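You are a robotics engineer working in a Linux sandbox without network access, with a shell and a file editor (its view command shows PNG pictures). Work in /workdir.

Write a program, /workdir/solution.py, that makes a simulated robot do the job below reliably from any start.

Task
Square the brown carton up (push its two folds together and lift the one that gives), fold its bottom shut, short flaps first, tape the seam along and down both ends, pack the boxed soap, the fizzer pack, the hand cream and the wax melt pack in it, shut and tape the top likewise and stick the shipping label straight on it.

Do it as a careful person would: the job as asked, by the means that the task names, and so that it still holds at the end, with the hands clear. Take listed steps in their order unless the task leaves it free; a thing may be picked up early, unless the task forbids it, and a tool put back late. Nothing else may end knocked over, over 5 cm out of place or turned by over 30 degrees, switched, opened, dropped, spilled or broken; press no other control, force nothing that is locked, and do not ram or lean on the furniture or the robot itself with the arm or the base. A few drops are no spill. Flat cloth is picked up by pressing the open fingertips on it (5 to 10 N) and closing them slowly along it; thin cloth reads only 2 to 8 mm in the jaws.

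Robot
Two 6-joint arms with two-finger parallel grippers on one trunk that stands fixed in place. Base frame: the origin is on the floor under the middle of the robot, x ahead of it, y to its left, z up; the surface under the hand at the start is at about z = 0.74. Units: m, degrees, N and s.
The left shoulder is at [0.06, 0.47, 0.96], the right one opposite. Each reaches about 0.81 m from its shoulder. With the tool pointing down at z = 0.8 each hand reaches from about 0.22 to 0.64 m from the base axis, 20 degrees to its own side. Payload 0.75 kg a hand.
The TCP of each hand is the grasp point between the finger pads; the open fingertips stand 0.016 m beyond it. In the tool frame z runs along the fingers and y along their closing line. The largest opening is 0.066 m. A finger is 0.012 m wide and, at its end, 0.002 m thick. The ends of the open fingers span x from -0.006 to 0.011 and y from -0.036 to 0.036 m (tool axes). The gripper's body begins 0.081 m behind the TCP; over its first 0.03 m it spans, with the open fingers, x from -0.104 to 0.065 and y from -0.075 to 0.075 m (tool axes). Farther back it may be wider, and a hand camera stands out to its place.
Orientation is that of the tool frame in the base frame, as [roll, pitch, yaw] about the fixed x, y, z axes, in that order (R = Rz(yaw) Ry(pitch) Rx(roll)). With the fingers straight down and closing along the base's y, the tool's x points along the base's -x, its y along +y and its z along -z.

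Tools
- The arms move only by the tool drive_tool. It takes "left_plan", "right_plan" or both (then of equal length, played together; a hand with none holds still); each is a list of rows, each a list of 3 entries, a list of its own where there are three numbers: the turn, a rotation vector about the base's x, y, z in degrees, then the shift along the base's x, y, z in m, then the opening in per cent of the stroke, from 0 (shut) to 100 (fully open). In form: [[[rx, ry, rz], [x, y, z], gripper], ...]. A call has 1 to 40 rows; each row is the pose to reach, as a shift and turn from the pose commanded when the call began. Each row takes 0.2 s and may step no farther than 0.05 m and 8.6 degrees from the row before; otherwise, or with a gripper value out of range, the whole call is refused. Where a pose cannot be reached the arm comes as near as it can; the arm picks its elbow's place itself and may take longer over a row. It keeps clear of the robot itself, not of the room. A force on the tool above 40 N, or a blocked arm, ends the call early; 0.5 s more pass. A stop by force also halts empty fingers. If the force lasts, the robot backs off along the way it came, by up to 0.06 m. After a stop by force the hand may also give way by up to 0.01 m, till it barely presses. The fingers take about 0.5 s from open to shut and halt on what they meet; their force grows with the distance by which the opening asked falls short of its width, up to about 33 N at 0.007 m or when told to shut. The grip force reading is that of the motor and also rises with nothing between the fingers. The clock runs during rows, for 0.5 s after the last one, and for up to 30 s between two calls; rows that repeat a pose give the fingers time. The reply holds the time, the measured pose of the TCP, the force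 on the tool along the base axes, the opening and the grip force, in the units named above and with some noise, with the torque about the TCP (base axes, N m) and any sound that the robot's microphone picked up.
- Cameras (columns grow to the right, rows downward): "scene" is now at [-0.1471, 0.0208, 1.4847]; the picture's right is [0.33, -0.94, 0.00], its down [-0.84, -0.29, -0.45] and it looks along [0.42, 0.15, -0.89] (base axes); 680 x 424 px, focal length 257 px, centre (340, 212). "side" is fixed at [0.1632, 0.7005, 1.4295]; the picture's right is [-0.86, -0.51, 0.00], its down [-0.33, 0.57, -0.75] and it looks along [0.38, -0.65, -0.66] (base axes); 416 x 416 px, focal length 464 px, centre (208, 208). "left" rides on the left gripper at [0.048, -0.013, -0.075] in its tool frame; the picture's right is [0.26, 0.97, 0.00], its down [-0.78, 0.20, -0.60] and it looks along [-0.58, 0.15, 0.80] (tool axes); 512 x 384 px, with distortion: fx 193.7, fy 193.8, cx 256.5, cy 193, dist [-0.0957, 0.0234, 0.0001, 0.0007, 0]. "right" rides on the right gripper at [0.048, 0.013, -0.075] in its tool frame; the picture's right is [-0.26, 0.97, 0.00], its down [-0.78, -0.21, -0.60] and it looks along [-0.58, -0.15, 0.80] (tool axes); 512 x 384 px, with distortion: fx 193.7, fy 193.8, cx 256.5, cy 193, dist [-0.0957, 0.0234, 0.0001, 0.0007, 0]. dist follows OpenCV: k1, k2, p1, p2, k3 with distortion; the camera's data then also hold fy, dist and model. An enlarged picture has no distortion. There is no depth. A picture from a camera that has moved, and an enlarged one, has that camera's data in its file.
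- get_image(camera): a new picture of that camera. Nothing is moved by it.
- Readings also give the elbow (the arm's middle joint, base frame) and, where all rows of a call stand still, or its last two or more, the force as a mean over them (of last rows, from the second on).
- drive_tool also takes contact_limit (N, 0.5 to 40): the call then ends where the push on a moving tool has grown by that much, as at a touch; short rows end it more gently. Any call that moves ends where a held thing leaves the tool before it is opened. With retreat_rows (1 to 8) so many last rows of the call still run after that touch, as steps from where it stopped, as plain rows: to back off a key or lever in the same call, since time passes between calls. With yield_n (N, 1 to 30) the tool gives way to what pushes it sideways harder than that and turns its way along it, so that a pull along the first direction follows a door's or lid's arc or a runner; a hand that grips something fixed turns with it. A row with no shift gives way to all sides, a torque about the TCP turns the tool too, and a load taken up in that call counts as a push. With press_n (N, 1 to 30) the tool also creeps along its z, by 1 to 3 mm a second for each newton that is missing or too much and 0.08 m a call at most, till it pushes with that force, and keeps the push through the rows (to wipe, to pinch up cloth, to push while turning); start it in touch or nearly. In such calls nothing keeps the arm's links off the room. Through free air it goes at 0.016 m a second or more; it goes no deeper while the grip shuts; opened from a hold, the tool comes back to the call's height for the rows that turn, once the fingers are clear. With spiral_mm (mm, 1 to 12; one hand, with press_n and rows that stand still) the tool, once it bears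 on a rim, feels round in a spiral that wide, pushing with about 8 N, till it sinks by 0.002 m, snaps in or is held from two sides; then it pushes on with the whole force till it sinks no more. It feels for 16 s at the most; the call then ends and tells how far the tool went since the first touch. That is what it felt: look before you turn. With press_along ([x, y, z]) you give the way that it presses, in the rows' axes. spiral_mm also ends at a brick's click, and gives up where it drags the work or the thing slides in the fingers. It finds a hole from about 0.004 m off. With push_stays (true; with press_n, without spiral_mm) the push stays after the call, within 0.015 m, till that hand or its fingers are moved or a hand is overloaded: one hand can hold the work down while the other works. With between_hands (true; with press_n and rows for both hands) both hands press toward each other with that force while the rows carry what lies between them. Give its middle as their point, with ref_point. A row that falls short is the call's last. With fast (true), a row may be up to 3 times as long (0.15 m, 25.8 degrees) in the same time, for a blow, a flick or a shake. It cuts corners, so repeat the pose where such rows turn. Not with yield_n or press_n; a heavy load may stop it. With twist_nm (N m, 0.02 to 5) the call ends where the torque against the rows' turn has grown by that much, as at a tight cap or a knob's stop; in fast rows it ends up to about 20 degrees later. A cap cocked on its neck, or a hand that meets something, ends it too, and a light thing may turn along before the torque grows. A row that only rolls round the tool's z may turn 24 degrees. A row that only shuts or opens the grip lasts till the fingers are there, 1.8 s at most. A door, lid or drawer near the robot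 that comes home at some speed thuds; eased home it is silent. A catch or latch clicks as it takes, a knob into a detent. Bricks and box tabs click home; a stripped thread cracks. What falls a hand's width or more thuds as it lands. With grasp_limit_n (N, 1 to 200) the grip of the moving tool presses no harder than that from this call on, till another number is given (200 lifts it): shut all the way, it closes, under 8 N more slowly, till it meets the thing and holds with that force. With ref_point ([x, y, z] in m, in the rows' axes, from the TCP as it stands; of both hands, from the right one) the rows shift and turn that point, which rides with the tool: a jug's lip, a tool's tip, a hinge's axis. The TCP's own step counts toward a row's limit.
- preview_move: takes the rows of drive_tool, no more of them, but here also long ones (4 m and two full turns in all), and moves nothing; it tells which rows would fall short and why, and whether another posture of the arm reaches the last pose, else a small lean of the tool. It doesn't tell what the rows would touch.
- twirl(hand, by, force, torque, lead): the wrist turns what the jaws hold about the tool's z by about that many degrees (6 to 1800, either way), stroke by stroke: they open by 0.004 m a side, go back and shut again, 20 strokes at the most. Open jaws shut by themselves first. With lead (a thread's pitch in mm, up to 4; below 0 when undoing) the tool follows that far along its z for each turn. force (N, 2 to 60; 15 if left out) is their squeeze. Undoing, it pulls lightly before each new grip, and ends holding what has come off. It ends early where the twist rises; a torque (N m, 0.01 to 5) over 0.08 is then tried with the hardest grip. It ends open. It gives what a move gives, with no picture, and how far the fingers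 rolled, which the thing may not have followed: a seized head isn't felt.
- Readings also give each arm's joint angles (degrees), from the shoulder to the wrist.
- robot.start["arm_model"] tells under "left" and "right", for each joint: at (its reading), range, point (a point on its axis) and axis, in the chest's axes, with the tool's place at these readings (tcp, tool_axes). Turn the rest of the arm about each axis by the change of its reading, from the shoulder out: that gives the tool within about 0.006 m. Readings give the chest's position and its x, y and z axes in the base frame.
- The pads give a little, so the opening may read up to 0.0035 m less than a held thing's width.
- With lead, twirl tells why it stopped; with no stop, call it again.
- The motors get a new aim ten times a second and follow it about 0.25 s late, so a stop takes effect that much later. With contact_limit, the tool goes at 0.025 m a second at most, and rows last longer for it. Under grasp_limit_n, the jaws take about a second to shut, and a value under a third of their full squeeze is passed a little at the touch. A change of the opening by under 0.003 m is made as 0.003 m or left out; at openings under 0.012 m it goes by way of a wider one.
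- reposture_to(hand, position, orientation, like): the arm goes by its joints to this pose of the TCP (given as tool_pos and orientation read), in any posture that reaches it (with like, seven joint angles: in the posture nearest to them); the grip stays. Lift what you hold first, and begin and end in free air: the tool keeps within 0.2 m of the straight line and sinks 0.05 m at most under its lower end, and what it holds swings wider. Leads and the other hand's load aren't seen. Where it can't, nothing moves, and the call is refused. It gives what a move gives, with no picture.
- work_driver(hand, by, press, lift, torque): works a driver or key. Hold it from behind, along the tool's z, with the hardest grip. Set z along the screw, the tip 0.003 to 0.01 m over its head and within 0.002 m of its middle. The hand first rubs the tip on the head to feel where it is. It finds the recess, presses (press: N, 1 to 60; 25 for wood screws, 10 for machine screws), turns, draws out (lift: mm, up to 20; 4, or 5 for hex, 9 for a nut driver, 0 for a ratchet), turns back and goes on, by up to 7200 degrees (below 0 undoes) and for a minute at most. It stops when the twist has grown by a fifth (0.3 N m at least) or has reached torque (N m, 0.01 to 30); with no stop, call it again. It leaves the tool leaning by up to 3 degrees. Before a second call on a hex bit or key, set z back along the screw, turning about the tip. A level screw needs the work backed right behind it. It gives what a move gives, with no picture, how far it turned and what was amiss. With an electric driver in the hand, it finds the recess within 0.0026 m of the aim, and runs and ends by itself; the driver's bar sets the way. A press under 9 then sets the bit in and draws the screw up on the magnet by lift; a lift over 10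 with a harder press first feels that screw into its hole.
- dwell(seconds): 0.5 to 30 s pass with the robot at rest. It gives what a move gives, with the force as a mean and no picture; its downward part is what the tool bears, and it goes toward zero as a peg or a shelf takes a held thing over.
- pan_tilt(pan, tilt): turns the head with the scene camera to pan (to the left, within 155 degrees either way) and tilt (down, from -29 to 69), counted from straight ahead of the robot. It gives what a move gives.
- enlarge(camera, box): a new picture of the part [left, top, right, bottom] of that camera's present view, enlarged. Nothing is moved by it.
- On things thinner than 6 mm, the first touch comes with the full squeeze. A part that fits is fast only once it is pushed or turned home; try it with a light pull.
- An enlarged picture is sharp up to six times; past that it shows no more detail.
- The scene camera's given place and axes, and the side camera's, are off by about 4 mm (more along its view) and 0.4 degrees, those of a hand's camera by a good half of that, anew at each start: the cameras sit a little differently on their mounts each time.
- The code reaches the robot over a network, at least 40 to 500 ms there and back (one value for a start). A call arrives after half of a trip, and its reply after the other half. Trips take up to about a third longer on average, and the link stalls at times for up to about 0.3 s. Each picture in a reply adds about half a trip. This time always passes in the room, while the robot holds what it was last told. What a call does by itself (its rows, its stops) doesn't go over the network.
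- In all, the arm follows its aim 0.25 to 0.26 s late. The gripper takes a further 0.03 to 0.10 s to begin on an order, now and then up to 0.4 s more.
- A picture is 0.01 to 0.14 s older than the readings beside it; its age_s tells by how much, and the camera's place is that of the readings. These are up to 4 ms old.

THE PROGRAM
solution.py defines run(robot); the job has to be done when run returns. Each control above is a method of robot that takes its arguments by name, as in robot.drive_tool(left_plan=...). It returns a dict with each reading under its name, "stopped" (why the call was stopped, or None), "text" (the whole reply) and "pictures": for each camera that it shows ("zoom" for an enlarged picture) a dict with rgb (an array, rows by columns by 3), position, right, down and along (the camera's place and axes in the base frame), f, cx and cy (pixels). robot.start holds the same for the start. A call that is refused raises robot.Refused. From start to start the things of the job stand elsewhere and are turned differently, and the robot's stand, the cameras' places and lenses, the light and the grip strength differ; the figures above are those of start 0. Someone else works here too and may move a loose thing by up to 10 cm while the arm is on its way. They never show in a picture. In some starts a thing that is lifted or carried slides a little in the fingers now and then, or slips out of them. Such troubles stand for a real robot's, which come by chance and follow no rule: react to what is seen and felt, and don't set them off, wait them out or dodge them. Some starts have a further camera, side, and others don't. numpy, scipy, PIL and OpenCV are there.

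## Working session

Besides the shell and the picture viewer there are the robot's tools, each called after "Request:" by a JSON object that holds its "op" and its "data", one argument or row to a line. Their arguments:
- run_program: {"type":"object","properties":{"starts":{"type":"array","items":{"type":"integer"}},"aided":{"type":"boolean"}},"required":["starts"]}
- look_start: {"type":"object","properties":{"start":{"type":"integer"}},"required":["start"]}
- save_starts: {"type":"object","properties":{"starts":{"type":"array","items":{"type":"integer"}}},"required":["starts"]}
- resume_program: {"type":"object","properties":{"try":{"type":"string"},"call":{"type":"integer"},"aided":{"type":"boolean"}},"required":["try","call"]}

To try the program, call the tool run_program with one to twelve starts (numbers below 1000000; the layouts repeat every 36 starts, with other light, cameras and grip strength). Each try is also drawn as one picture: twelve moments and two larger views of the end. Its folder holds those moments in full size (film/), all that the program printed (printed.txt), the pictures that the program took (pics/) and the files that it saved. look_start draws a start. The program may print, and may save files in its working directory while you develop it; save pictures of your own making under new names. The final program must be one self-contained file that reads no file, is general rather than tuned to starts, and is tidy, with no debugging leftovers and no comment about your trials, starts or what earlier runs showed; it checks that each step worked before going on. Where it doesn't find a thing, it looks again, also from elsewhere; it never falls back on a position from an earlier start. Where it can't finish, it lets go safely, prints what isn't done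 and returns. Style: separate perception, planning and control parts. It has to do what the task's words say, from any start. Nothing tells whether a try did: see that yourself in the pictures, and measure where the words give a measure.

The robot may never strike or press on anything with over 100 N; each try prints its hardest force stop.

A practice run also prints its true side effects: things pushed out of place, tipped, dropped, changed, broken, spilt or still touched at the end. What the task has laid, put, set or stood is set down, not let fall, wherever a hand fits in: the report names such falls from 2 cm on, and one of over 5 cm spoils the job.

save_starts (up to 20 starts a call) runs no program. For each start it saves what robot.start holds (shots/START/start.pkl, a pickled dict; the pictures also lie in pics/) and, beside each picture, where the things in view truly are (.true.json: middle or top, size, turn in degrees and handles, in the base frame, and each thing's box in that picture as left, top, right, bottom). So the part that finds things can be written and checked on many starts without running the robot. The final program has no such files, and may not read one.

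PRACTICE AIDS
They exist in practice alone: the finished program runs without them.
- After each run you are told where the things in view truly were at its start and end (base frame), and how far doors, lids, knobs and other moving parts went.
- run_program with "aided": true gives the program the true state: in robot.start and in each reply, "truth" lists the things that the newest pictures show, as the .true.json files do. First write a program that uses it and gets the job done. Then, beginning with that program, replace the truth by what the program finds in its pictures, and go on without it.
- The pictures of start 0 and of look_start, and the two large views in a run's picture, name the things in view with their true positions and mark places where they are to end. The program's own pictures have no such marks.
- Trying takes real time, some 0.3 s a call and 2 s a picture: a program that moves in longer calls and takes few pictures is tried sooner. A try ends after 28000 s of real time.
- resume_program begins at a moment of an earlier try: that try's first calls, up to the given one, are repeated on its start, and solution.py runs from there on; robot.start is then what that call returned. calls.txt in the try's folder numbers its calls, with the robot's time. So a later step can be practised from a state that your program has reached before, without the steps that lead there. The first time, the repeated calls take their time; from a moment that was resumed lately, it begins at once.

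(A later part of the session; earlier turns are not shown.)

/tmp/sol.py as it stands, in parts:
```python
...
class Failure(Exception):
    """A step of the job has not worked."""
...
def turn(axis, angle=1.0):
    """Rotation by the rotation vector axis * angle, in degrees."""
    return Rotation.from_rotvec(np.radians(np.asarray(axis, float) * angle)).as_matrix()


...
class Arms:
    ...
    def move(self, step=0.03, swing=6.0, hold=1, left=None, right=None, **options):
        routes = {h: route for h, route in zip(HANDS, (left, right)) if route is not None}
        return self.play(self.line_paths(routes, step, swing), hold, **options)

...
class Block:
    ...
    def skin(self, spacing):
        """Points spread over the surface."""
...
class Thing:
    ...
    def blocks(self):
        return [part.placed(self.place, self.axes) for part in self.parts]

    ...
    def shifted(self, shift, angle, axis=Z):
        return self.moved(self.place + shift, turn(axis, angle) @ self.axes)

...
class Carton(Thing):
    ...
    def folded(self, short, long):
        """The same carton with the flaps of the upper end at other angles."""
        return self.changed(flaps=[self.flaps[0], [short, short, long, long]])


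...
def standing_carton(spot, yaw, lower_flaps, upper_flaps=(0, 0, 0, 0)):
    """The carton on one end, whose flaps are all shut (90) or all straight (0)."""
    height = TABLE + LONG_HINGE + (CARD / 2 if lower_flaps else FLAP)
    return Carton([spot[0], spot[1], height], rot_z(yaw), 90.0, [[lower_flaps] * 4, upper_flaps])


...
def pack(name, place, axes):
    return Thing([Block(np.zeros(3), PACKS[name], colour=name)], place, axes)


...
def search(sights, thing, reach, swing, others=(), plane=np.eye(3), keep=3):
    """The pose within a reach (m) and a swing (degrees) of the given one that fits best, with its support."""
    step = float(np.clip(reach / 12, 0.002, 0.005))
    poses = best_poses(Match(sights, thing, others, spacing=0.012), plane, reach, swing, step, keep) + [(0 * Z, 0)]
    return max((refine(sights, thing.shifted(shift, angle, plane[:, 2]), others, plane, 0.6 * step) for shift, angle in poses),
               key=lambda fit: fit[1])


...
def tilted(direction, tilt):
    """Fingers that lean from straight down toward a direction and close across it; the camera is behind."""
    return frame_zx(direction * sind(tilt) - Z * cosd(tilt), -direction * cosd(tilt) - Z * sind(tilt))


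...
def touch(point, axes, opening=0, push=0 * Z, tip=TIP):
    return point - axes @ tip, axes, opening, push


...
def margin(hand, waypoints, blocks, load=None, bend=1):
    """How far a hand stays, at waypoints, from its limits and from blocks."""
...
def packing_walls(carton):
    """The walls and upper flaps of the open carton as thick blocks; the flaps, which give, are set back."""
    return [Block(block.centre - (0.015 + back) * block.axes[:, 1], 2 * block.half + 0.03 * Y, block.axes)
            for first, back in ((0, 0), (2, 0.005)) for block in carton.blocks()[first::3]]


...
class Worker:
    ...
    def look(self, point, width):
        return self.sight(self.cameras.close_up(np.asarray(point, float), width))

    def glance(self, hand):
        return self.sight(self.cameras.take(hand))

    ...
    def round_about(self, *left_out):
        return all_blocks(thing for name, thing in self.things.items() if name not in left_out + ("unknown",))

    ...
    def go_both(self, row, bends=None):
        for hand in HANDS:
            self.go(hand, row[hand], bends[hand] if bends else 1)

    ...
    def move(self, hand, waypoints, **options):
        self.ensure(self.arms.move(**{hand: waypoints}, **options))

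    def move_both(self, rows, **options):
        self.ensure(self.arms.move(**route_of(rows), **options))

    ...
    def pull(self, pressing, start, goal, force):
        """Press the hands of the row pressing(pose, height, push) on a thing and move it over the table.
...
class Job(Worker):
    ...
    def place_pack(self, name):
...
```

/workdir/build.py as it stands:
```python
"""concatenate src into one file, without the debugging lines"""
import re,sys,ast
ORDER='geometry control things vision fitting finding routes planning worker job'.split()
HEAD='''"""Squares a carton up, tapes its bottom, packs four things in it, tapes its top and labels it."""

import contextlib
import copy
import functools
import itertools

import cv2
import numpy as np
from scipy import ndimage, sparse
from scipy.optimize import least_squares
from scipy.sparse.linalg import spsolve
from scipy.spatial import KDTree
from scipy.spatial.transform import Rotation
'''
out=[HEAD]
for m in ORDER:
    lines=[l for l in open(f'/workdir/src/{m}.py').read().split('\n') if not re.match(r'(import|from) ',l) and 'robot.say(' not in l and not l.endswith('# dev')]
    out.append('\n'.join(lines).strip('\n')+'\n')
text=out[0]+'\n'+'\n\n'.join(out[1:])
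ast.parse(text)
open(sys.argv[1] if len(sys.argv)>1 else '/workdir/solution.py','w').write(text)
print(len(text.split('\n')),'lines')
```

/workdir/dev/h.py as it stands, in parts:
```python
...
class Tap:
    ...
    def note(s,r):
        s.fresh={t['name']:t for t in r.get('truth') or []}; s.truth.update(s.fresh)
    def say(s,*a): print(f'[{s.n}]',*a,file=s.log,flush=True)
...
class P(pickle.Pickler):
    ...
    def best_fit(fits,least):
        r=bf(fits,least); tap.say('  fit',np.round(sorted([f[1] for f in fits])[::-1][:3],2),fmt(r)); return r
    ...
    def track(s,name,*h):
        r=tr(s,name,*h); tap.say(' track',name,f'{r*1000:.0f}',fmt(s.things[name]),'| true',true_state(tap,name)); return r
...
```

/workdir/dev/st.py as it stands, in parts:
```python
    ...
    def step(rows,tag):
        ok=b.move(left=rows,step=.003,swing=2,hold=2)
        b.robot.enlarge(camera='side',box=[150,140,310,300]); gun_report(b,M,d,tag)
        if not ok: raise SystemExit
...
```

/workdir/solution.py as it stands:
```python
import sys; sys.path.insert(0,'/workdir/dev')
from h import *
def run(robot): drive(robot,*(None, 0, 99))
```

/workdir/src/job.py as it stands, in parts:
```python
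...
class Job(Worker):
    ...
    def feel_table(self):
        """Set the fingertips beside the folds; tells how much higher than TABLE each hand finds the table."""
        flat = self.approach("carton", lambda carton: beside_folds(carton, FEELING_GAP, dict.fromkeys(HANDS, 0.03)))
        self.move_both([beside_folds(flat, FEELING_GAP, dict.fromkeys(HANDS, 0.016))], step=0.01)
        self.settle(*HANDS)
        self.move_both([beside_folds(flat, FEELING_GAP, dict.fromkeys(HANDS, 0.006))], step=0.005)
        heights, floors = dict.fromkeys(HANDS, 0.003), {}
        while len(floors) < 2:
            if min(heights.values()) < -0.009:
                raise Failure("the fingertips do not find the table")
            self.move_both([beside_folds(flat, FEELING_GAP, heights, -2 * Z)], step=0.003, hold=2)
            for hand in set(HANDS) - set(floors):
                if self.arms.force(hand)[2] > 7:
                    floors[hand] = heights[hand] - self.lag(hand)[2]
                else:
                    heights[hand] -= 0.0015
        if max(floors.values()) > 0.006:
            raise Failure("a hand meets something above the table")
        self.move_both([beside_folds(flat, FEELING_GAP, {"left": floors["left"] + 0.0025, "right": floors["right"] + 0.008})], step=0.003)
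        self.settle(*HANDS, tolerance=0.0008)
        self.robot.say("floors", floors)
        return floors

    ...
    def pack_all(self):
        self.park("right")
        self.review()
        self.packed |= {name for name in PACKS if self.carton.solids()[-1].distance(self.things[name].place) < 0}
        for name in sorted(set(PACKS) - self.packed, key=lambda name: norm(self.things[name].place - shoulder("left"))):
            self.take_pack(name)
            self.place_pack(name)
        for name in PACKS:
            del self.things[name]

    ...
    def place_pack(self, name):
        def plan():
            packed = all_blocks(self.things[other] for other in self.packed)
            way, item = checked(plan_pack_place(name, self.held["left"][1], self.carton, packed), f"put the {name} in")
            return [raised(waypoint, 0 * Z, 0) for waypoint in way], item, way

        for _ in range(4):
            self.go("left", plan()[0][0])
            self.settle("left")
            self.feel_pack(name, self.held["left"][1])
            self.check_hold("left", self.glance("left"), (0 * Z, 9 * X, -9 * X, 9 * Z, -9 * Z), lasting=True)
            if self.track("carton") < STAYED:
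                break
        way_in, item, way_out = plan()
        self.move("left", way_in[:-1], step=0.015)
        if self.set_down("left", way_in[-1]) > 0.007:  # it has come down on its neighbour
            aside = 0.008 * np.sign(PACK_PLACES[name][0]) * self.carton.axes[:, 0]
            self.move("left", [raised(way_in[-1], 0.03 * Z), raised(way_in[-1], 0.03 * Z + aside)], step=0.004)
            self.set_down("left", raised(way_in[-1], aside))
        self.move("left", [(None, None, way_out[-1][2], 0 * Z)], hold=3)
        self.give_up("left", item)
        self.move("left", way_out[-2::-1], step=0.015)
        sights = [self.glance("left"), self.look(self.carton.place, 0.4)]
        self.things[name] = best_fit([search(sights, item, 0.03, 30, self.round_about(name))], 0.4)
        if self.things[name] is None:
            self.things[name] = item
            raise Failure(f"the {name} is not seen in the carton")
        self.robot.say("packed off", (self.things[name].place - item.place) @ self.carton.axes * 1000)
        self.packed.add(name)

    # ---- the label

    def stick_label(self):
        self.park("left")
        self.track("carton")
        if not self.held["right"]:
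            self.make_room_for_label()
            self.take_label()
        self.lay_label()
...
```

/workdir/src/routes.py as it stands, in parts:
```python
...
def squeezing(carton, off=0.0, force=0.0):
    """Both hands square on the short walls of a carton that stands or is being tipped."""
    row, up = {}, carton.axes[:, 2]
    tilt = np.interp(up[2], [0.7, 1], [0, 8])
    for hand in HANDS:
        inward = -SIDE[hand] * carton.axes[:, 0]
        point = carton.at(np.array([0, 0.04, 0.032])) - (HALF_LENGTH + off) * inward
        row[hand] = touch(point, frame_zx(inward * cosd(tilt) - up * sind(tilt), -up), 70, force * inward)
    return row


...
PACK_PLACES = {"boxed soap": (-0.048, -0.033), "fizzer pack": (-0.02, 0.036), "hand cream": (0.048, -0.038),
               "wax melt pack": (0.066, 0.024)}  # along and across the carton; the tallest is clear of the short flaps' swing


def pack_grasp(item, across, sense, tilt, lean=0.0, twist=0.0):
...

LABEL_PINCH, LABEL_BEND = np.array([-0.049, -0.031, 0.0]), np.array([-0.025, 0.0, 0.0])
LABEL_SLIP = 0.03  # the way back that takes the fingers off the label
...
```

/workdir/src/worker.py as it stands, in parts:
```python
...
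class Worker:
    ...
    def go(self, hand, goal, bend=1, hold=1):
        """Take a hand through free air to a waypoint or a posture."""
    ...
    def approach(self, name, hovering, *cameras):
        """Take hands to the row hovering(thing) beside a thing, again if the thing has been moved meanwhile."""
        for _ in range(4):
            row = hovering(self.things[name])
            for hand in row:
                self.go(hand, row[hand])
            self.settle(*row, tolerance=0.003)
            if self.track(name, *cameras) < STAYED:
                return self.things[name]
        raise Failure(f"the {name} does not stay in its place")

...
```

```bash
cd /workdir; dev/l 102_start16 370 804 | grep -v "^\[[0-9]*\] *plan\|set down" | cut -c1-200 | head -120
```

```text
[375] hold fizzer pack 6
[376] track carton 1 (0.331,0.060,0.793 y48.5) sh92 fl[0, 0, -57, -60] | true [0.385, 0.006, 0.792] y-132.0 t90 babf=90 batf=-56 frbf=90 frtf=-62 lew=
[385] packed off [3.363 4.257 0. ]
[385] == 9 fold the top shut
[388] track carton 0 (0.330,0.060,0.793 y48.5) sh92 fl[0, 0, -57, -60] | true [0.385, 0.006, 0.792] y-132.0 t90 batf=-56 frtf=-62 lebf=90 lew=92 ribf=
[396] seek carton (0.332,0.062,0.793 y48.6) sh90 fl[90, 84, -57, -57] | true [0.385, 0.006, 0.792] y-132.0 t90 batf=-56 frtf=-62 lebf=90 letf=86 lew=9
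[399] track carton 1 (0.332,0.061,0.793 y48.4) sh90 fl[90, 84, -57, -57] | true [0.385, 0.006, 0.792] y-132.0 t90 batf=-56 frtf=-62 lebf=90 letf=86 le
[407] seek carton (0.332,0.062,0.793 y48.5) sh90 fl[89, 83, -57, -57] | true [0.385, 0.006, 0.792] y-132.0 t90 batf=-56 frtf=-62 lebf=90 letf=86 lew=9
[410] track carton 1 (0.332,0.062,0.793 y48.4) sh90 fl[89, 83, -57, -57] | true [0.385, 0.006, 0.792] y-132.0 t90 batf=-56 frtf=-62 lebf=90 letf=86 le
[420] seek carton (0.332,0.062,0.793 y48.6) sh90 fl[89, 83, -57, -57] | true [0.385, 0.006, 0.792] y-132.0 t90 batf=-56 frtf=-62 lebf=90 letf=86 lew=9
[423] track carton 0 (0.332,0.062,0.793 y48.5) sh90 fl[89, 83, -57, -57] | true [0.385, 0.006, 0.792] y-132.0 t90 babf=90 batf=-56 frbf=90 frtf=-62 le
[428] lag [([ 0.004, -0.004, -0.003]), ([-0.021, 0.011, -0.006])]
[428] TROUBLE Traceback (most recent call last):
[435] seek carton (0.326,0.065,0.793 y47.4) sh90 fl[89, 83, 6, 5] | true [0.38, 0.011, 0.792] y-133.0 t90
[436] seek carton (0.326,0.065,0.793 y47.3) sh90 fl[88, 80, 6, 5] | true [0.38, 0.011, 0.792] y-133.0 t90
[439] track carton 0 (0.326,0.065,0.793 y47.3) sh90 fl[88, 80, 6, 5] | true [0.38, 0.011, 0.792] y-133.0 t90 batf=6 frtf=6 lebf=90 letf=86 lew=91 ribf
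[449] seek carton (0.326,0.065,0.793 y47.3) sh90 fl[88, 82, 6, 6] | true [0.38, 0.011, 0.792] y-133.0 t90 batf=6 frtf=6 lebf=90 letf=86 lew=91 ribf=90
[452] track carton 1 (0.326,0.065,0.793 y47.5) sh90 fl[88, 82, 6, 6] | true [0.38, 0.011, 0.792] y-133.0 t90 batf=6 frtf=6 lebf=90 letf=86 lew=91 ribf
[460] seek carton (0.326,0.064,0.793 y47.3) sh90 fl[88, 82, 6, 6] | true [0.38, 0.01, 0.792] y-133.0 t90 batf=6 frtf=6 lebf=90 letf=86 lew=91 ribf=90 
[463] track carton 1 (0.325,0.064,0.793 y47.5) sh90 fl[88, 82, 6, 6] | true [0.38, 0.01, 0.792] y-133.0 t90 batf=6 frtf=6 lebf=90 letf=86 lew=91 ribf=
[473] seek carton (0.325,0.064,0.793 y47.3) sh90 fl[88, 82, 6, 6] | true [0.379, 0.01, 0.792] y-133.0 t90 batf=6 frtf=6 lebf=90 letf=86 lew=91 ribf=90
[476] track carton 2 (0.324,0.063,0.793 y47.6) sh90 fl[88, 82, 6, 6] | true [0.379, 0.01, 0.792] y-133.0 t90 babf=90 batf=6 frbf=90 frtf=6 letf=86 lew
[481] lag [([ 0.007, -0.002, -0.005]), ([-0.024, 0.014, -0.005])]
[481] TROUBLE Traceback (most recent call last):
[488] seek carton (0.310,0.070,0.793 y41.5) sh90 fl[88, 82, 5, 6] | true [0.358, 0.011, 0.792] y-139.0 t90
[489] seek carton (0.310,0.070,0.793 y41.4) sh90 fl[88, 82, 5, 6] | true [0.358, 0.011, 0.792] y-139.0 t90
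[493] track carton 0 (0.310,0.070,0.793 y41.4) sh90 fl[88, 82, 5, 6] | true [0.358, 0.011, 0.792] y-139.0 t90 batf=6 frtf=7 lebf=90 letf=86 lew=90 rib
[503] seek carton (0.310,0.071,0.793 y41.2) sh90 fl[88, 80, 5, 5] | true [0.358, 0.011, 0.792] y-139.0 t90 batf=6 frtf=7 lebf=90 letf=86 lew=90 ribf=9
[507] track carton 0 (0.310,0.071,0.793 y41.2) sh90 fl[88, 80, 5, 5] | true [0.358, 0.011, 0.792] y-139.0 t90 batf=6 frtf=7 lebf=90 letf=86 lew=90 rib
[517] seek carton (0.310,0.071,0.793 y41.0) sh90 fl[87, 83, 5, 5] | true [0.358, 0.011, 0.792] y-139.0 t90 batf=6 frtf=7 lebf=90 letf=86 lew=90 ribf=9
[520] track carton 2 (0.309,0.070,0.793 y41.1) sh90 fl[87, 83, 5, 5] | true [0.358, 0.011, 0.792] y-139.0 t90 batf=6 frtf=7 lebf=90 letf=86 lew=90 rib
[530] seek carton (0.310,0.071,0.793 y41.1) sh90 fl[87, 82, 5, 5] | true [0.358, 0.011, 0.792] y-139.0 t90 batf=6 frtf=7 lebf=90 letf=86 lew=90 ribf=9
[533] track carton 1 (0.309,0.070,0.793 y41.2) sh90 fl[87, 82, 5, 5] | true [0.358, 0.011, 0.792] y-139.0 t90 babf=90 batf=6 frbf=90 frtf=7 letf=86 le
[537] lag [([ 0.003, -0.006, -0.006]), ([-0.024, 0.014, -0.002])]
[537] TROUBLE Traceback (most recent call last):
[544] seek carton (0.308,0.069,0.793 y42.8) sh90 fl[87, 82, 5, 7] | true [0.359, 0.011, 0.792] y-137.0 t90
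[545] seek carton (0.309,0.069,0.793 y42.9) sh90 fl[88, 81, 5, 7] | true [0.359, 0.011, 0.792] y-137.0 t90
[548] track carton 0 (0.309,0.069,0.793 y42.9) sh90 fl[88, 81, 5, 7] | true [0.359, 0.011, 0.792] y-137.0 t90 batf=6 frtf=7 lebf=90 letf=86 lew=90 rib
[558] seek carton (0.309,0.069,0.793 y42.9) sh90 fl[87, 85, 5, 5] | true [0.359, 0.011, 0.792] y-137.0 t90 batf=6 frtf=7 lebf=90 letf=86 lew=90 ribf=9
[561] track carton 1 (0.308,0.069,0.793 y42.7) sh90 fl[87, 85, 5, 5] | true [0.359, 0.011, 0.792] y-137.0 t90 babf=90 batf=6 frbf=90 frtf=7 letf=86 le
[566] lag [([-0.002, -0. , 0.001]), ([ 0.007, -0.004, 0.002])]
[567] lag [([ 0. , -0.002, -0. ]), ([ 0.003, -0.001, -0.001])]
[570] seek carton (0.308,0.069,0.793 y42.9) sh90 fl[90, 90, 52, 47] | true [0.359, 0.011, 0.792] y-137.0 t90 babf=90 batf=50 frbf=90 frtf=46 letf=87 l
[570] == 10 tape the top
[573] track gun 4 (0.606,0.006,0.769 y-66.2) | true 
[578] track gun 2 (0.607,0.006,0.769 y-66.8) | true [0.605 0.003 0.769] y-67.0 t0
[580] gun width 0.0218 tilt 45
[584] hold gun 8
[584] tcp in gun [-85.468 -26.5 -1.155] swivel 54.59936278601192
[587] track carton 1 (0.309,0.069,0.793 y42.7) sh90 fl[90, 90, 52, 47] | true [0.359, 0.011, 0.792] y-137.0 t90 babf=90 batf=50 frtf=46 lebf=90 letf=8
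[590] seek carton (0.309,0.069,0.793 y42.9) sh90 fl[90, 90, 90, 90] | true [0.36, 0.011, 0.792] y-137.0 t90 babf=90 batf=90 frtf=90 lebf=90 letf=90 le
[591] roller [-149. -12. -27.] F [ 0.1 -1.4 9.3]
[595] hold gun 20
[595] tcp in gun [-84.462 -26.5 -1.239] swivel 48.90485071588456
[596] roller [-98. 13. -32.] F [-2.3 -4.5 -3.2]
[597] roller [-101. 21. -26.] F [-4.1 -1.4 -8.1]
[598] roller [-101. 22. -23.] F [-4.6 -3. -7.6]
[599] roller [-101. 22. -20.] F [-5. -1.5 -7. ]
[600] roller [-101. 22. -15.] F [-5.4 -4.3 -5. ]
[601] roller [-101. 22. -14.] F [-3.7 -2.5 -6.8]
[601] TROUBLE Traceback (most recent call last):
[613] seek carton (0.311,0.071,0.793 y42.7) sh90 fl[90, 90, 48, 48] | true [0.361, 0.014, 0.792] y-138.0 t90
[615] track gun 10 (0.603,0.015,0.769 y-66.3) | true 
[616] track gun 0 (0.603,0.015,0.769 y-66.3) | true 
[622] track gun 2 (0.604,0.015,0.769 y-66.9) | true [0.602 0.012 0.769] y-67.0 t0
[624] gun width 0.0218 tilt 45
[628] hold gun 10
[628] tcp in gun [-88.963 -26.5 0.814] swivel 53.985200856326365
[632] track carton 0 (0.311,0.071,0.793 y42.7) sh90 fl[90, 90, 48, 48] | true [0.361, 0.014, 0.792] y-138.0 t90 babf=90 batf=50 frtf=46 lebf=90 letf=8
[635] seek carton (0.311,0.071,0.793 y42.7) sh90 fl[90, 90, 90, 90] | true [0.362, 0.014, 0.792] y-138.0 t90 babf=90 batf=90 frbf=90 frtf=90 lebf=90 l
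[636] roller [-149. -12. -29.] F [-0.1 -3.2 10.6]
[640] hold gun 14
[640] tcp in gun [-87.608 -26.5 -0.374] swivel 50.536022793347946
[641] roller [-96. 14. -31.] F [-3.5 -1.4 -2.5]
[642] roller [-98. 20. -25.] F [-3.9 -1.8 -7.2]
[643] roller [-98. 20. -21.] F [-3.9 -1.6 -7.4]
[644] roller [-98. 20. -18.] F [-4.6 -1.4 -7.7]
[645] roller [-99. 21. -14.] F [-4.2 -4.6 -3.3]
[646] roller [-99. 21. -13.] F [-4.1 -2.6 -7.4]
[646] TROUBLE Traceback (most recent call last):
[658] seek carton (0.321,0.081,0.793 y42.4) sh90 fl[90, 90, 48, 48] | true [0.371, 0.023, 0.792] y-138.0 t90
[660] track gun 6 (0.603,0.020,0.769 y-66.3) | true 
[662] track gun 0 (0.603,0.020,0.769 y-66.3) | true [0.601 0.017 0.769] y-67.0 t0
[663] roll offset [ 0.48 -0.8 0. ]
[678] track gun 4 (0.628,-0.017,0.769 y-66.1) | true [ 0.627 -0.02 0.769] y-67.0 t0
[683] track gun 1 (0.629,-0.016,0.769 y-66.4) | true [ 0.627 -0.02 0.769] y-67.0 t0
[685] gun width 0.0218 tilt 40
[689] hold gun 6
[689] tcp in gun [-86.07 -26.5 1.727] swivel 54.59936278601193
[694] track carton 1 (0.321,0.080,0.793 y42.2) sh90 fl[90, 90, 48, 48] | true [0.371, 0.023, 0.792] y-138.0 t90 babf=90 batf=50 frtf=46 lebf=90 letf=8
[697] seek carton (0.321,0.081,0.793 y42.4) sh90 fl[90, 90, 90, 90] | true [0.372, 0.023, 0.792] y-138.0 t90 babf=90 batf=90 frtf=90 lebf=90 letf=90 l
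[698] roller [-144. -3. -43.] F [ 0.5 -0.1 -0.3]
[702] hold gun 4
[702] tcp in gun [-85.604 -26.5 -0.188] swivel 54.01438125831529
[703] drive_tool ['heard: rip, snap, rip, snap, rip, rip, rip']
[703] roller [-111. 4. -15.] F [-3.7 -4. -8.4]
[704] roller [-104. -0. 6.] F [-2.3 -1.7 -3.6]
[705] roller [-101. -1. 9.] F [-2.5 -1.4 -5.1]
[706] roller [-112. 25. -15.] F [-3.5 -9.9 -3.5]
[707] roller [-94. 0. 12.] F [-0.7 6.4 -5.6]
[708] roller [-96. 5. 10.] F [ 0.1 -4.5 11. ]
[709] roller [-77. 7. 10.] F [-1.5 -4.8 11. ]
[713] roller [76. 4. -1.] F [-5. -0.2 0. ]
[714] seek carton (0.321,0.081,0.793 y42.4) sh90 fl[90, 90, 90, 90] | true [0.372, 0.023, 0.792] y-138.0 t90 batf=90 frbf=90 frtf=90 letf=90 lew=90 ri
[717] roller [128. 1. 6.] F [-7. 0.3 -4. ]
[718] roller [115. -2. -10.] F [ 8.9 7.6 -4.8]
[719] drive_tool ['heard: rip, snap, rip']
[719] roller [115. -2. -43.] F [10.8 7.2 -1.1]
[720] drive_tool ['heard: snap']
[720] roller [114. -2. -47.] F [12.6 6.2 -4.6]
[721] roller [168. -2. 58.] F [-6.6 -0.4 -5.7]
[732] tape [1. 1. 1.]
[732] == 11 put the tape gun back
[733] track gun 1 (0.629,-0.015,0.769 y-66.1) | true 
[736] track gun 0 (0.629,-0.016,0.769 y-66.1) | true [ 0.627 -0.019 0.769] y-67.0 t0
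[737] roll offset [0.24 0. 0. ]
[745] drive_tool ['stopped in row 10 (right hand): the held thing left the tool; the commanded pose is now the measured one']
[745] TROUBLE Traceback (most recent call last):
[755] seek gun (0.625,-0.173,0.769 y-73.5) | true 
[755] track gun 172 (0.625,-0.173,0.769 y-73.5) | true 
```

```bash
cd /workdir; for s in 13 15 16 17; do echo $s $(stat -c %y runs/102_start$s/sg/$(ls -tr runs/102_start$s/sg | head -1) | cut -c12-19) $(stat -c %y runs/102_start$s/film.png | cut -c12-19); grep -h "packed off\|set down" runs/102_start$s/dev.log | awk '/packed/{print prev " => " $0} {prev=$0}' | cut -c1-120; done; nproc; grep -n "HINGE =" src/things.py; dev/q 102_start13 398 412 | cut -d'|' -f1 | cut -c1-200
```

```text
13 20:47:38 00:00:00
[276] set down 0.005 [ 0.002 -0.004  0.   ] => [281] packed off [0.154 4.372 0.   ]
[301] set down 0.0 [ 0.003 -0.002  0.001] => [306] packed off [-2.569  0.534  0.   ]
[325] set down 0.005 [ 0.001 -0.006  0.   ] => [330] packed off [-0.604  7.849  0.   ]
[346] set down 0.0 [ 0.004 -0.003  0.001] => [351] packed off [-1.124  7.519  0.   ]
15 20:47:27 00:00:00
[268] set down 0.005 [ 0.002 -0.002  0.001] => [273] packed off [1.157 2.492 0.   ]
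[293] set down 0.01 [ 0.001 -0.006  0.001] => [298] packed off [4.558 6.669 0.   ]
[318] set down 0.015 [-0.001 -0.001 -0.001] => [323] packed off [0.832 2.134 0.   ]
[344] set down 0.0 [-0.005  0.005 -0.017] => [349] packed off [ 6.143 -2.56   0.   ]
16 20:47:36 00:00:00
[306] set down 0.005 [ 0.002  0.001 -0.   ] => [311] packed off [-0.641  1.274  0.   ]
[331] set down 0.01 [ 0.003 -0.003  0.001] => [336] packed off [-0.768  4.128  0.   ]
[355] set down 0.005 [ 0.004 -0.004  0.001] => [360] packed off [-2.227  7.229  0.   ]
[380] set down 0.01 [ 0.    -0.004 -0.   ] => [385] packed off [3.363 4.257 0.   ]
17 20:47:27 00:00:00
[272] set down 0.005 [ 0.001 -0.003 -0.   ] => [277] packed off [ 2.396 -0.951  0.   ]
[298] set down 0.005 [ 0.001 -0.003  0.002] => [303] packed off [2.544 2.572 0.   ]
[320] set down 0.005 [ 0.001 -0.     0.   ] => [325] packed off [ 0.21  -3.642  0.   ]
[339] set down 0.0 [ 0.005 -0.001 -0.   ] => [344] packed off [-0.7    1.418  0.   ]
2
9:SHORT_HINGE, LONG_HINGE = 0.047, 0.051  # from the middle of the walls
[399] L p[458.9,159.2,963.3] lag[0.2,-1.1,0.9] [0,0,0] F[-5,4,-1] 
[400] R p[243.0,-84.5,962.5] lag[-0.8,1.9,1.7] [0,0,0] F[0,0,2] 
[402] L p[403.6,99.2,888.4] lag[-1.6,-0.8,2.3] [0,0,0] F[5,-4,0] R p[295.3,-19.1,890.7] lag[0.9,-0.0,0.1] [0,0,0] F[-2,-5,0] 
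[403] L p[401.4,98.7,890.7] lag[0.6,-0.2,0.1] [0,0,0] F[4,-2,-1] 
[404] L p[404.2,104.7,824.1] lag[2.5,0.1,-0.9] [2,2,-2] F[-2,-3,7] R p[295.8,-21.4,829.5] lag[-5.3,-3.2,-6.3] [-2,-2,-2] F[1,0,8] 
[406] L p[440.5,140.7,990.9] lag[0.8,0.1,-2.3] [0,0,0] F[-5,2,-1] R p[257.9,-66.3,989.9] lag[0.4,3.5,-1.2] [0,0,0] F[2,6,0] 
[410] L p[458.7,162.7,962.4] lag[-1.1,-1.7,1.8] [0,0,0] F[-1,-1,2] 
[411] R p[243.4,-83.9,965.3] lag[1.0,1.0,-1.1] [0,0,0] F[1,4,-1] 
```

```bash
cd /workdir; dev/p <<'E'
sub('routes','''"wax melt pack": (0.066, 0.024)}  # along and across the carton; the tallest is clear of the short flaps' swing
''','''"wax melt pack": (0.066, 0.024)}  # along and across the carton
TALLEST, TALLEST_PLACE = "fizzer pack", -0.005  # is drawn there at last, out of the short flap's swing
''')
sub('routes','''LABEL_PINCH, LABEL_BEND =''','''def drawing_in(carton, item, height=0.0, push=0 * Z):
    """The left hand's fingertips on top of a pack that lies by the carton's left long wall."""
    along = carton.axes[:, 0]
    point = np.r_[item.place[:2], item.blocks()[0].skin(1)[:, 2].max() + height] + 0.008 * along - 0.3 * height * carton.axes[:, 1]
    return {"left": touch(point, turn(along, 12) @ tilted(-along, 25), 0, push, TIP_CORNER)}


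LABEL_PINCH, LABEL_BEND =''')
betw('job','''        sights = [self.glance("left"), self.look(self.carton.place, 0.4)]
        self.things[name] = best_fit''','''    # ---- the label''','''        self.find_packed(name, item)
        self.packed.add(name)

    def find_packed(self, name, guess):
        sights = [self.glance("left"), self.look(self.carton.place, 0.4)]
        found = best_fit([search(sights, guess, 0.03, 30, self.round_about(name))], 0.4)
        self.things[name] = found or guess
        if found is None:
            raise Failure(f"the {name} is not seen in the carton")
        self.robot.say("packed off", (found.place - guess.place) @ self.carton.axes * 1000, "at", (found.place - self.carton.place) @ self.carton.axes * 1000)

    def draw_in(self):
        """Slide the tallest pack toward the carton's middle, so that the short flap can swing down past it."""
        for _ in range(3):
            carton, item = self.carton, self.things[TALLEST]
            way = TALLEST_PLACE - (item.place - carton.place) @ carton.axes[:, 0]
            if way < 0.005:
                return
            pressing, goal = functools.partial(drawing_in, carton), item.shifted((way + 0.002) * carton.axes[:, 0], 0)
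            self.go_both(pressing(item, 0.17))
            self.move_both([pressing(item, 0.06), pressing(item, 0.01)], step=0.015, hold=0)
            self.pull(pressing, item, goal, 4)
            self.move_both([pressing(goal, height) for height in (0.002, 0.06, 0.17)], step=0.015)
            self.move("left", [(None, None, 80)], hold=3)
            self.track("carton")
            self.find_packed(TALLEST, goal)

''')
sub('job','''            self.place_pack(name)
        for name in PACKS:''','''            self.place_pack(name)
        self.draw_in()
        for name in PACKS:''')
sub('worker','''        for hand in HANDS:
            self.go(hand, row[hand], bends[hand] if bends else 1)''','''        for hand in row:
            self.go(hand, row[hand], bends[hand] if bends else 1)''')
sub('worker','''            for hand in row:
                self.go(hand, row[hand])
''','''            self.go_to_row(row)
''')
E
sed -i 's/go_both/go_to_row/; s/move_both/move_rows/' src/*.py; sed -i 's/go_to_row/go_to_row/' src/*.py; grep -n "go_both\|move_both" -r src dev/*.py | head; sed -n 80,120p dev/h.py; grep SAVED runs/102_start13/dev.log | tr '\n' ' '; dev/p <<'E'
c=standing_carton((.335,.06),45,90).folded(0,-58)
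for y in (.036,.044):
  it=pack("fizzer pack",c.at(np.array([-.022,y,-.047+.002+.019])),c.axes)
  for h in (0,.06,.17):
    w=drawing_in(c,it,h)['left']; print(h,round(margin('left',[w],packing_walls(c))*1000),(w[0]-c.place)@c.axes,w[1][:,2]@c.axes)
E
```

```text
    Worker.seek=seek
import traceback
def drive(robot,folder=None,first=0,last=99):
    """run steps first..last-1; with folder, resume from its state after step first-1"""
    import job as J
    tap=Tap(robot); instrument(tap)
    job=load(f'/workdir/runs/{folder}/s{first}.pkl',tap) if folder else J.Job(tap)
    if folder:
        for k,v in dict(attempt=0).items(): vars(job).setdefault(k,v)
    if folder and 'left_tool_pos' not in tap.start: job.wait(.5)
    for i,(name,step) in list(enumerate(job.steps()))[first:last]:
        tap.say('==',i,name)
        try: ok=job.carry_out(name,step)
        except Exception as e:
            print('CRASH',traceback.format_exc(limit=-4)); ok=False
        if not ok: print('FAILED',i,name,'call',tap.n); tap.say('FAILED'); save(job,'failed'); return
        save(job,f's{i+1}')
    print('done',tap.n)
[54] SAVED s1 [104] SAVED s2 [123] SAVED s3 [146] SAVED s4 [221] SAVED s5 [237] SAVED s6 [251] SAVED s7 [262] SAVED s8 [351] SAVED s9 [535] SAVED failed 0 20 [-0.0172  0.032   0.0117] [-0.4226  0.1884 -0.8865]
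0.06 32 [-0.0172  0.014   0.0717] [-0.4226  0.1884 -0.8865]
0.17 45 [-0.0172 -0.019   0.1817] [-0.4226  0.1884 -0.8865]
0 17 [-0.0172  0.04    0.0117] [-0.4226  0.1884 -0.8865]
0.06 32 [-0.0172  0.022   0.0717] [-0.4226  0.1884 -0.8865]
0.17 49 [-0.0172 -0.011   0.1817] [-0.4226  0.1884 -0.8865]grep: src/__pycache__/job.cpython-313.pyc: binary file matches
grep: src/__pycache__/worker.cpython-313.pyc: binary file matches
```

```bash
cd /workdir; for s in 13 15 16 17; do echo $s $(stat -c %y runs/102_start$s/sg/$(ls -t runs/102_start$s/sg | head -1) | cut -c12-19) $(stat -c %y runs/102_start$s/s1.pkl | cut -c12-19) $(stat -c %y runs/102_start$s/s5.pkl | cut -c12-19) $(stat -c %y runs/102_start$s/s9.pkl | cut -c12-19); done; for r in 101_start9 101_start12 101_start13 101_start14; do echo $r $(stat -c %y runs/$r/sg/$(ls -tr runs/$r/sg | head -1) | cut -c12-19) $(stat -c %y runs/$r/sg/$(ls -t runs/$r/sg | head -1) | cut -c12-19); done; df -h /workdir | tail -1; free -g | head -2; ps aux --sort=-%cpu | head -4 | cut -c1-150
```

```text
13 21:24:05 20:47:54 21:00:27 21:07:14
15 21:17:51 20:47:42 20:59:23 21:06:32
16 21:49:38 20:47:52 21:02:41 21:10:18
17 21:19:37 20:47:42 20:59:17 21:06:30
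101_start9 20:10:45 20:38:19
101_start12 20:10:34 20:33:27
101_start13 20:10:45 20:28:23
101_start14 20:10:34 20:35:27
/dev/vda        252G  5.8G   76G   8% /
               total        used        free      shared  buff/cache   available
Mem:               3           0           3           0           0           3
USER       PID %CPU %MEM    VSZ   RSS TTY      STAT START   TIME COMMAND
agent    20467  6.6  0.0   6124  3308 ?        S    22:09   0:00 bash /dev/fd/3
root         1  0.2  0.3  67140 15260 ?        S<Ll Dec30   4:51 /process_api --firecracker-init --addr 0.0.0.0:2024 --max-ws-buffer-size 32768 --bloc
```

```bash
cd /workdir; for r in $(ls -d runs/09[0-9]_* runs/100_* | tr '\n' ' '); do [ -d $r/sg ] && echo $r $(stat -c %y $r/sg/$(ls -tr $r/sg | head -1) | cut -c12-19) $(stat -c %y $r/sg/$(ls -t $r/sg | head -1) | cut -c12-19) $(ls $r/sg | sort -n | head -1) $(ls $r/sg | sort -n | tail -1); done
```

```text
runs/090_start6 13:25:38 13:42:47 46.pkl 388.pkl
runs/090_start7 13:25:32 13:29:35 46.pkl 132.pkl
runs/090_start9 13:25:33 13:45:44 46.pkl 475.pkl
runs/091_start19 13:53:09 14:13:38 46.pkl 450.pkl
runs/091_start7 13:53:06 14:15:29 46.pkl 504.pkl
runs/091_start8 13:53:10 13:59:00 46.pkl 192.pkl
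runs/092_start6 14:33:00 14:56:52 46.pkl 521.pkl
runs/092_start8 14:32:57 14:55:05 46.pkl 508.pkl
runs/092_start9 14:32:55 15:02:03 46.pkl 605.pkl
runs/093_start8 15:40:32 15:42:13 477.pkl 517.pkl
runs/094_start8 16:46:55 16:49:08 477.pkl 524.pkl
runs/096_start0 17:48:26 17:52:49 46.pkl 158.pkl
runs/096_start3 17:48:44 17:52:54 46.pkl 120.pkl
runs/096_start4 17:48:43 17:52:35 46.pkl 147.pkl
runs/096_start5 17:48:25 17:52:46 46.pkl 132.pkl
runs/096_start6 17:48:31 17:52:53 46.pkl 132.pkl
runs/096_start8 17:48:27 17:52:46 46.pkl 132.pkl
runs/097_start0 18:17:29 18:41:48 46.pkl 503.pkl
runs/097_start3 18:17:33 18:44:22 46.pkl 491.pkl
runs/097_start4 18:17:35 18:48:06 46.pkl 633.pkl
runs/097_start5 18:17:27 18:44:44 46.pkl 563.pkl
runs/098_start4 19:16:56 19:17:11 473.pkl 482.pkl
runs/099_start4 19:19:26 19:23:36 473.pkl 629.pkl
runs/100_start10 19:35:11 19:59:54 46.pkl 518.pkl
runs/100_start12 19:35:01 19:44:05 46.pkl 227.pkl
runs/100_start4 19:35:03 19:59:54 46.pkl 511.pkl
runs/100_start9 19:35:05 19:44:58 46.pkl 270.pkl
```

```bash
cd /workdir; dev/p <<'E'
note("22:12 run 102: 15,17 ok; 13,16 right top short flap blocked by fizzer (end must be > -0.052) -> draw_in() step. Starts of a batch run in PARALLEL (~25-35 min per batch, slowest start decides): use batches of 8+")
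E
python build.py /tmp/sol.py; cat solution.py | tail -1
```

```text
2825 lines
def run(robot): drive(robot,*(None, 0, 99))
```

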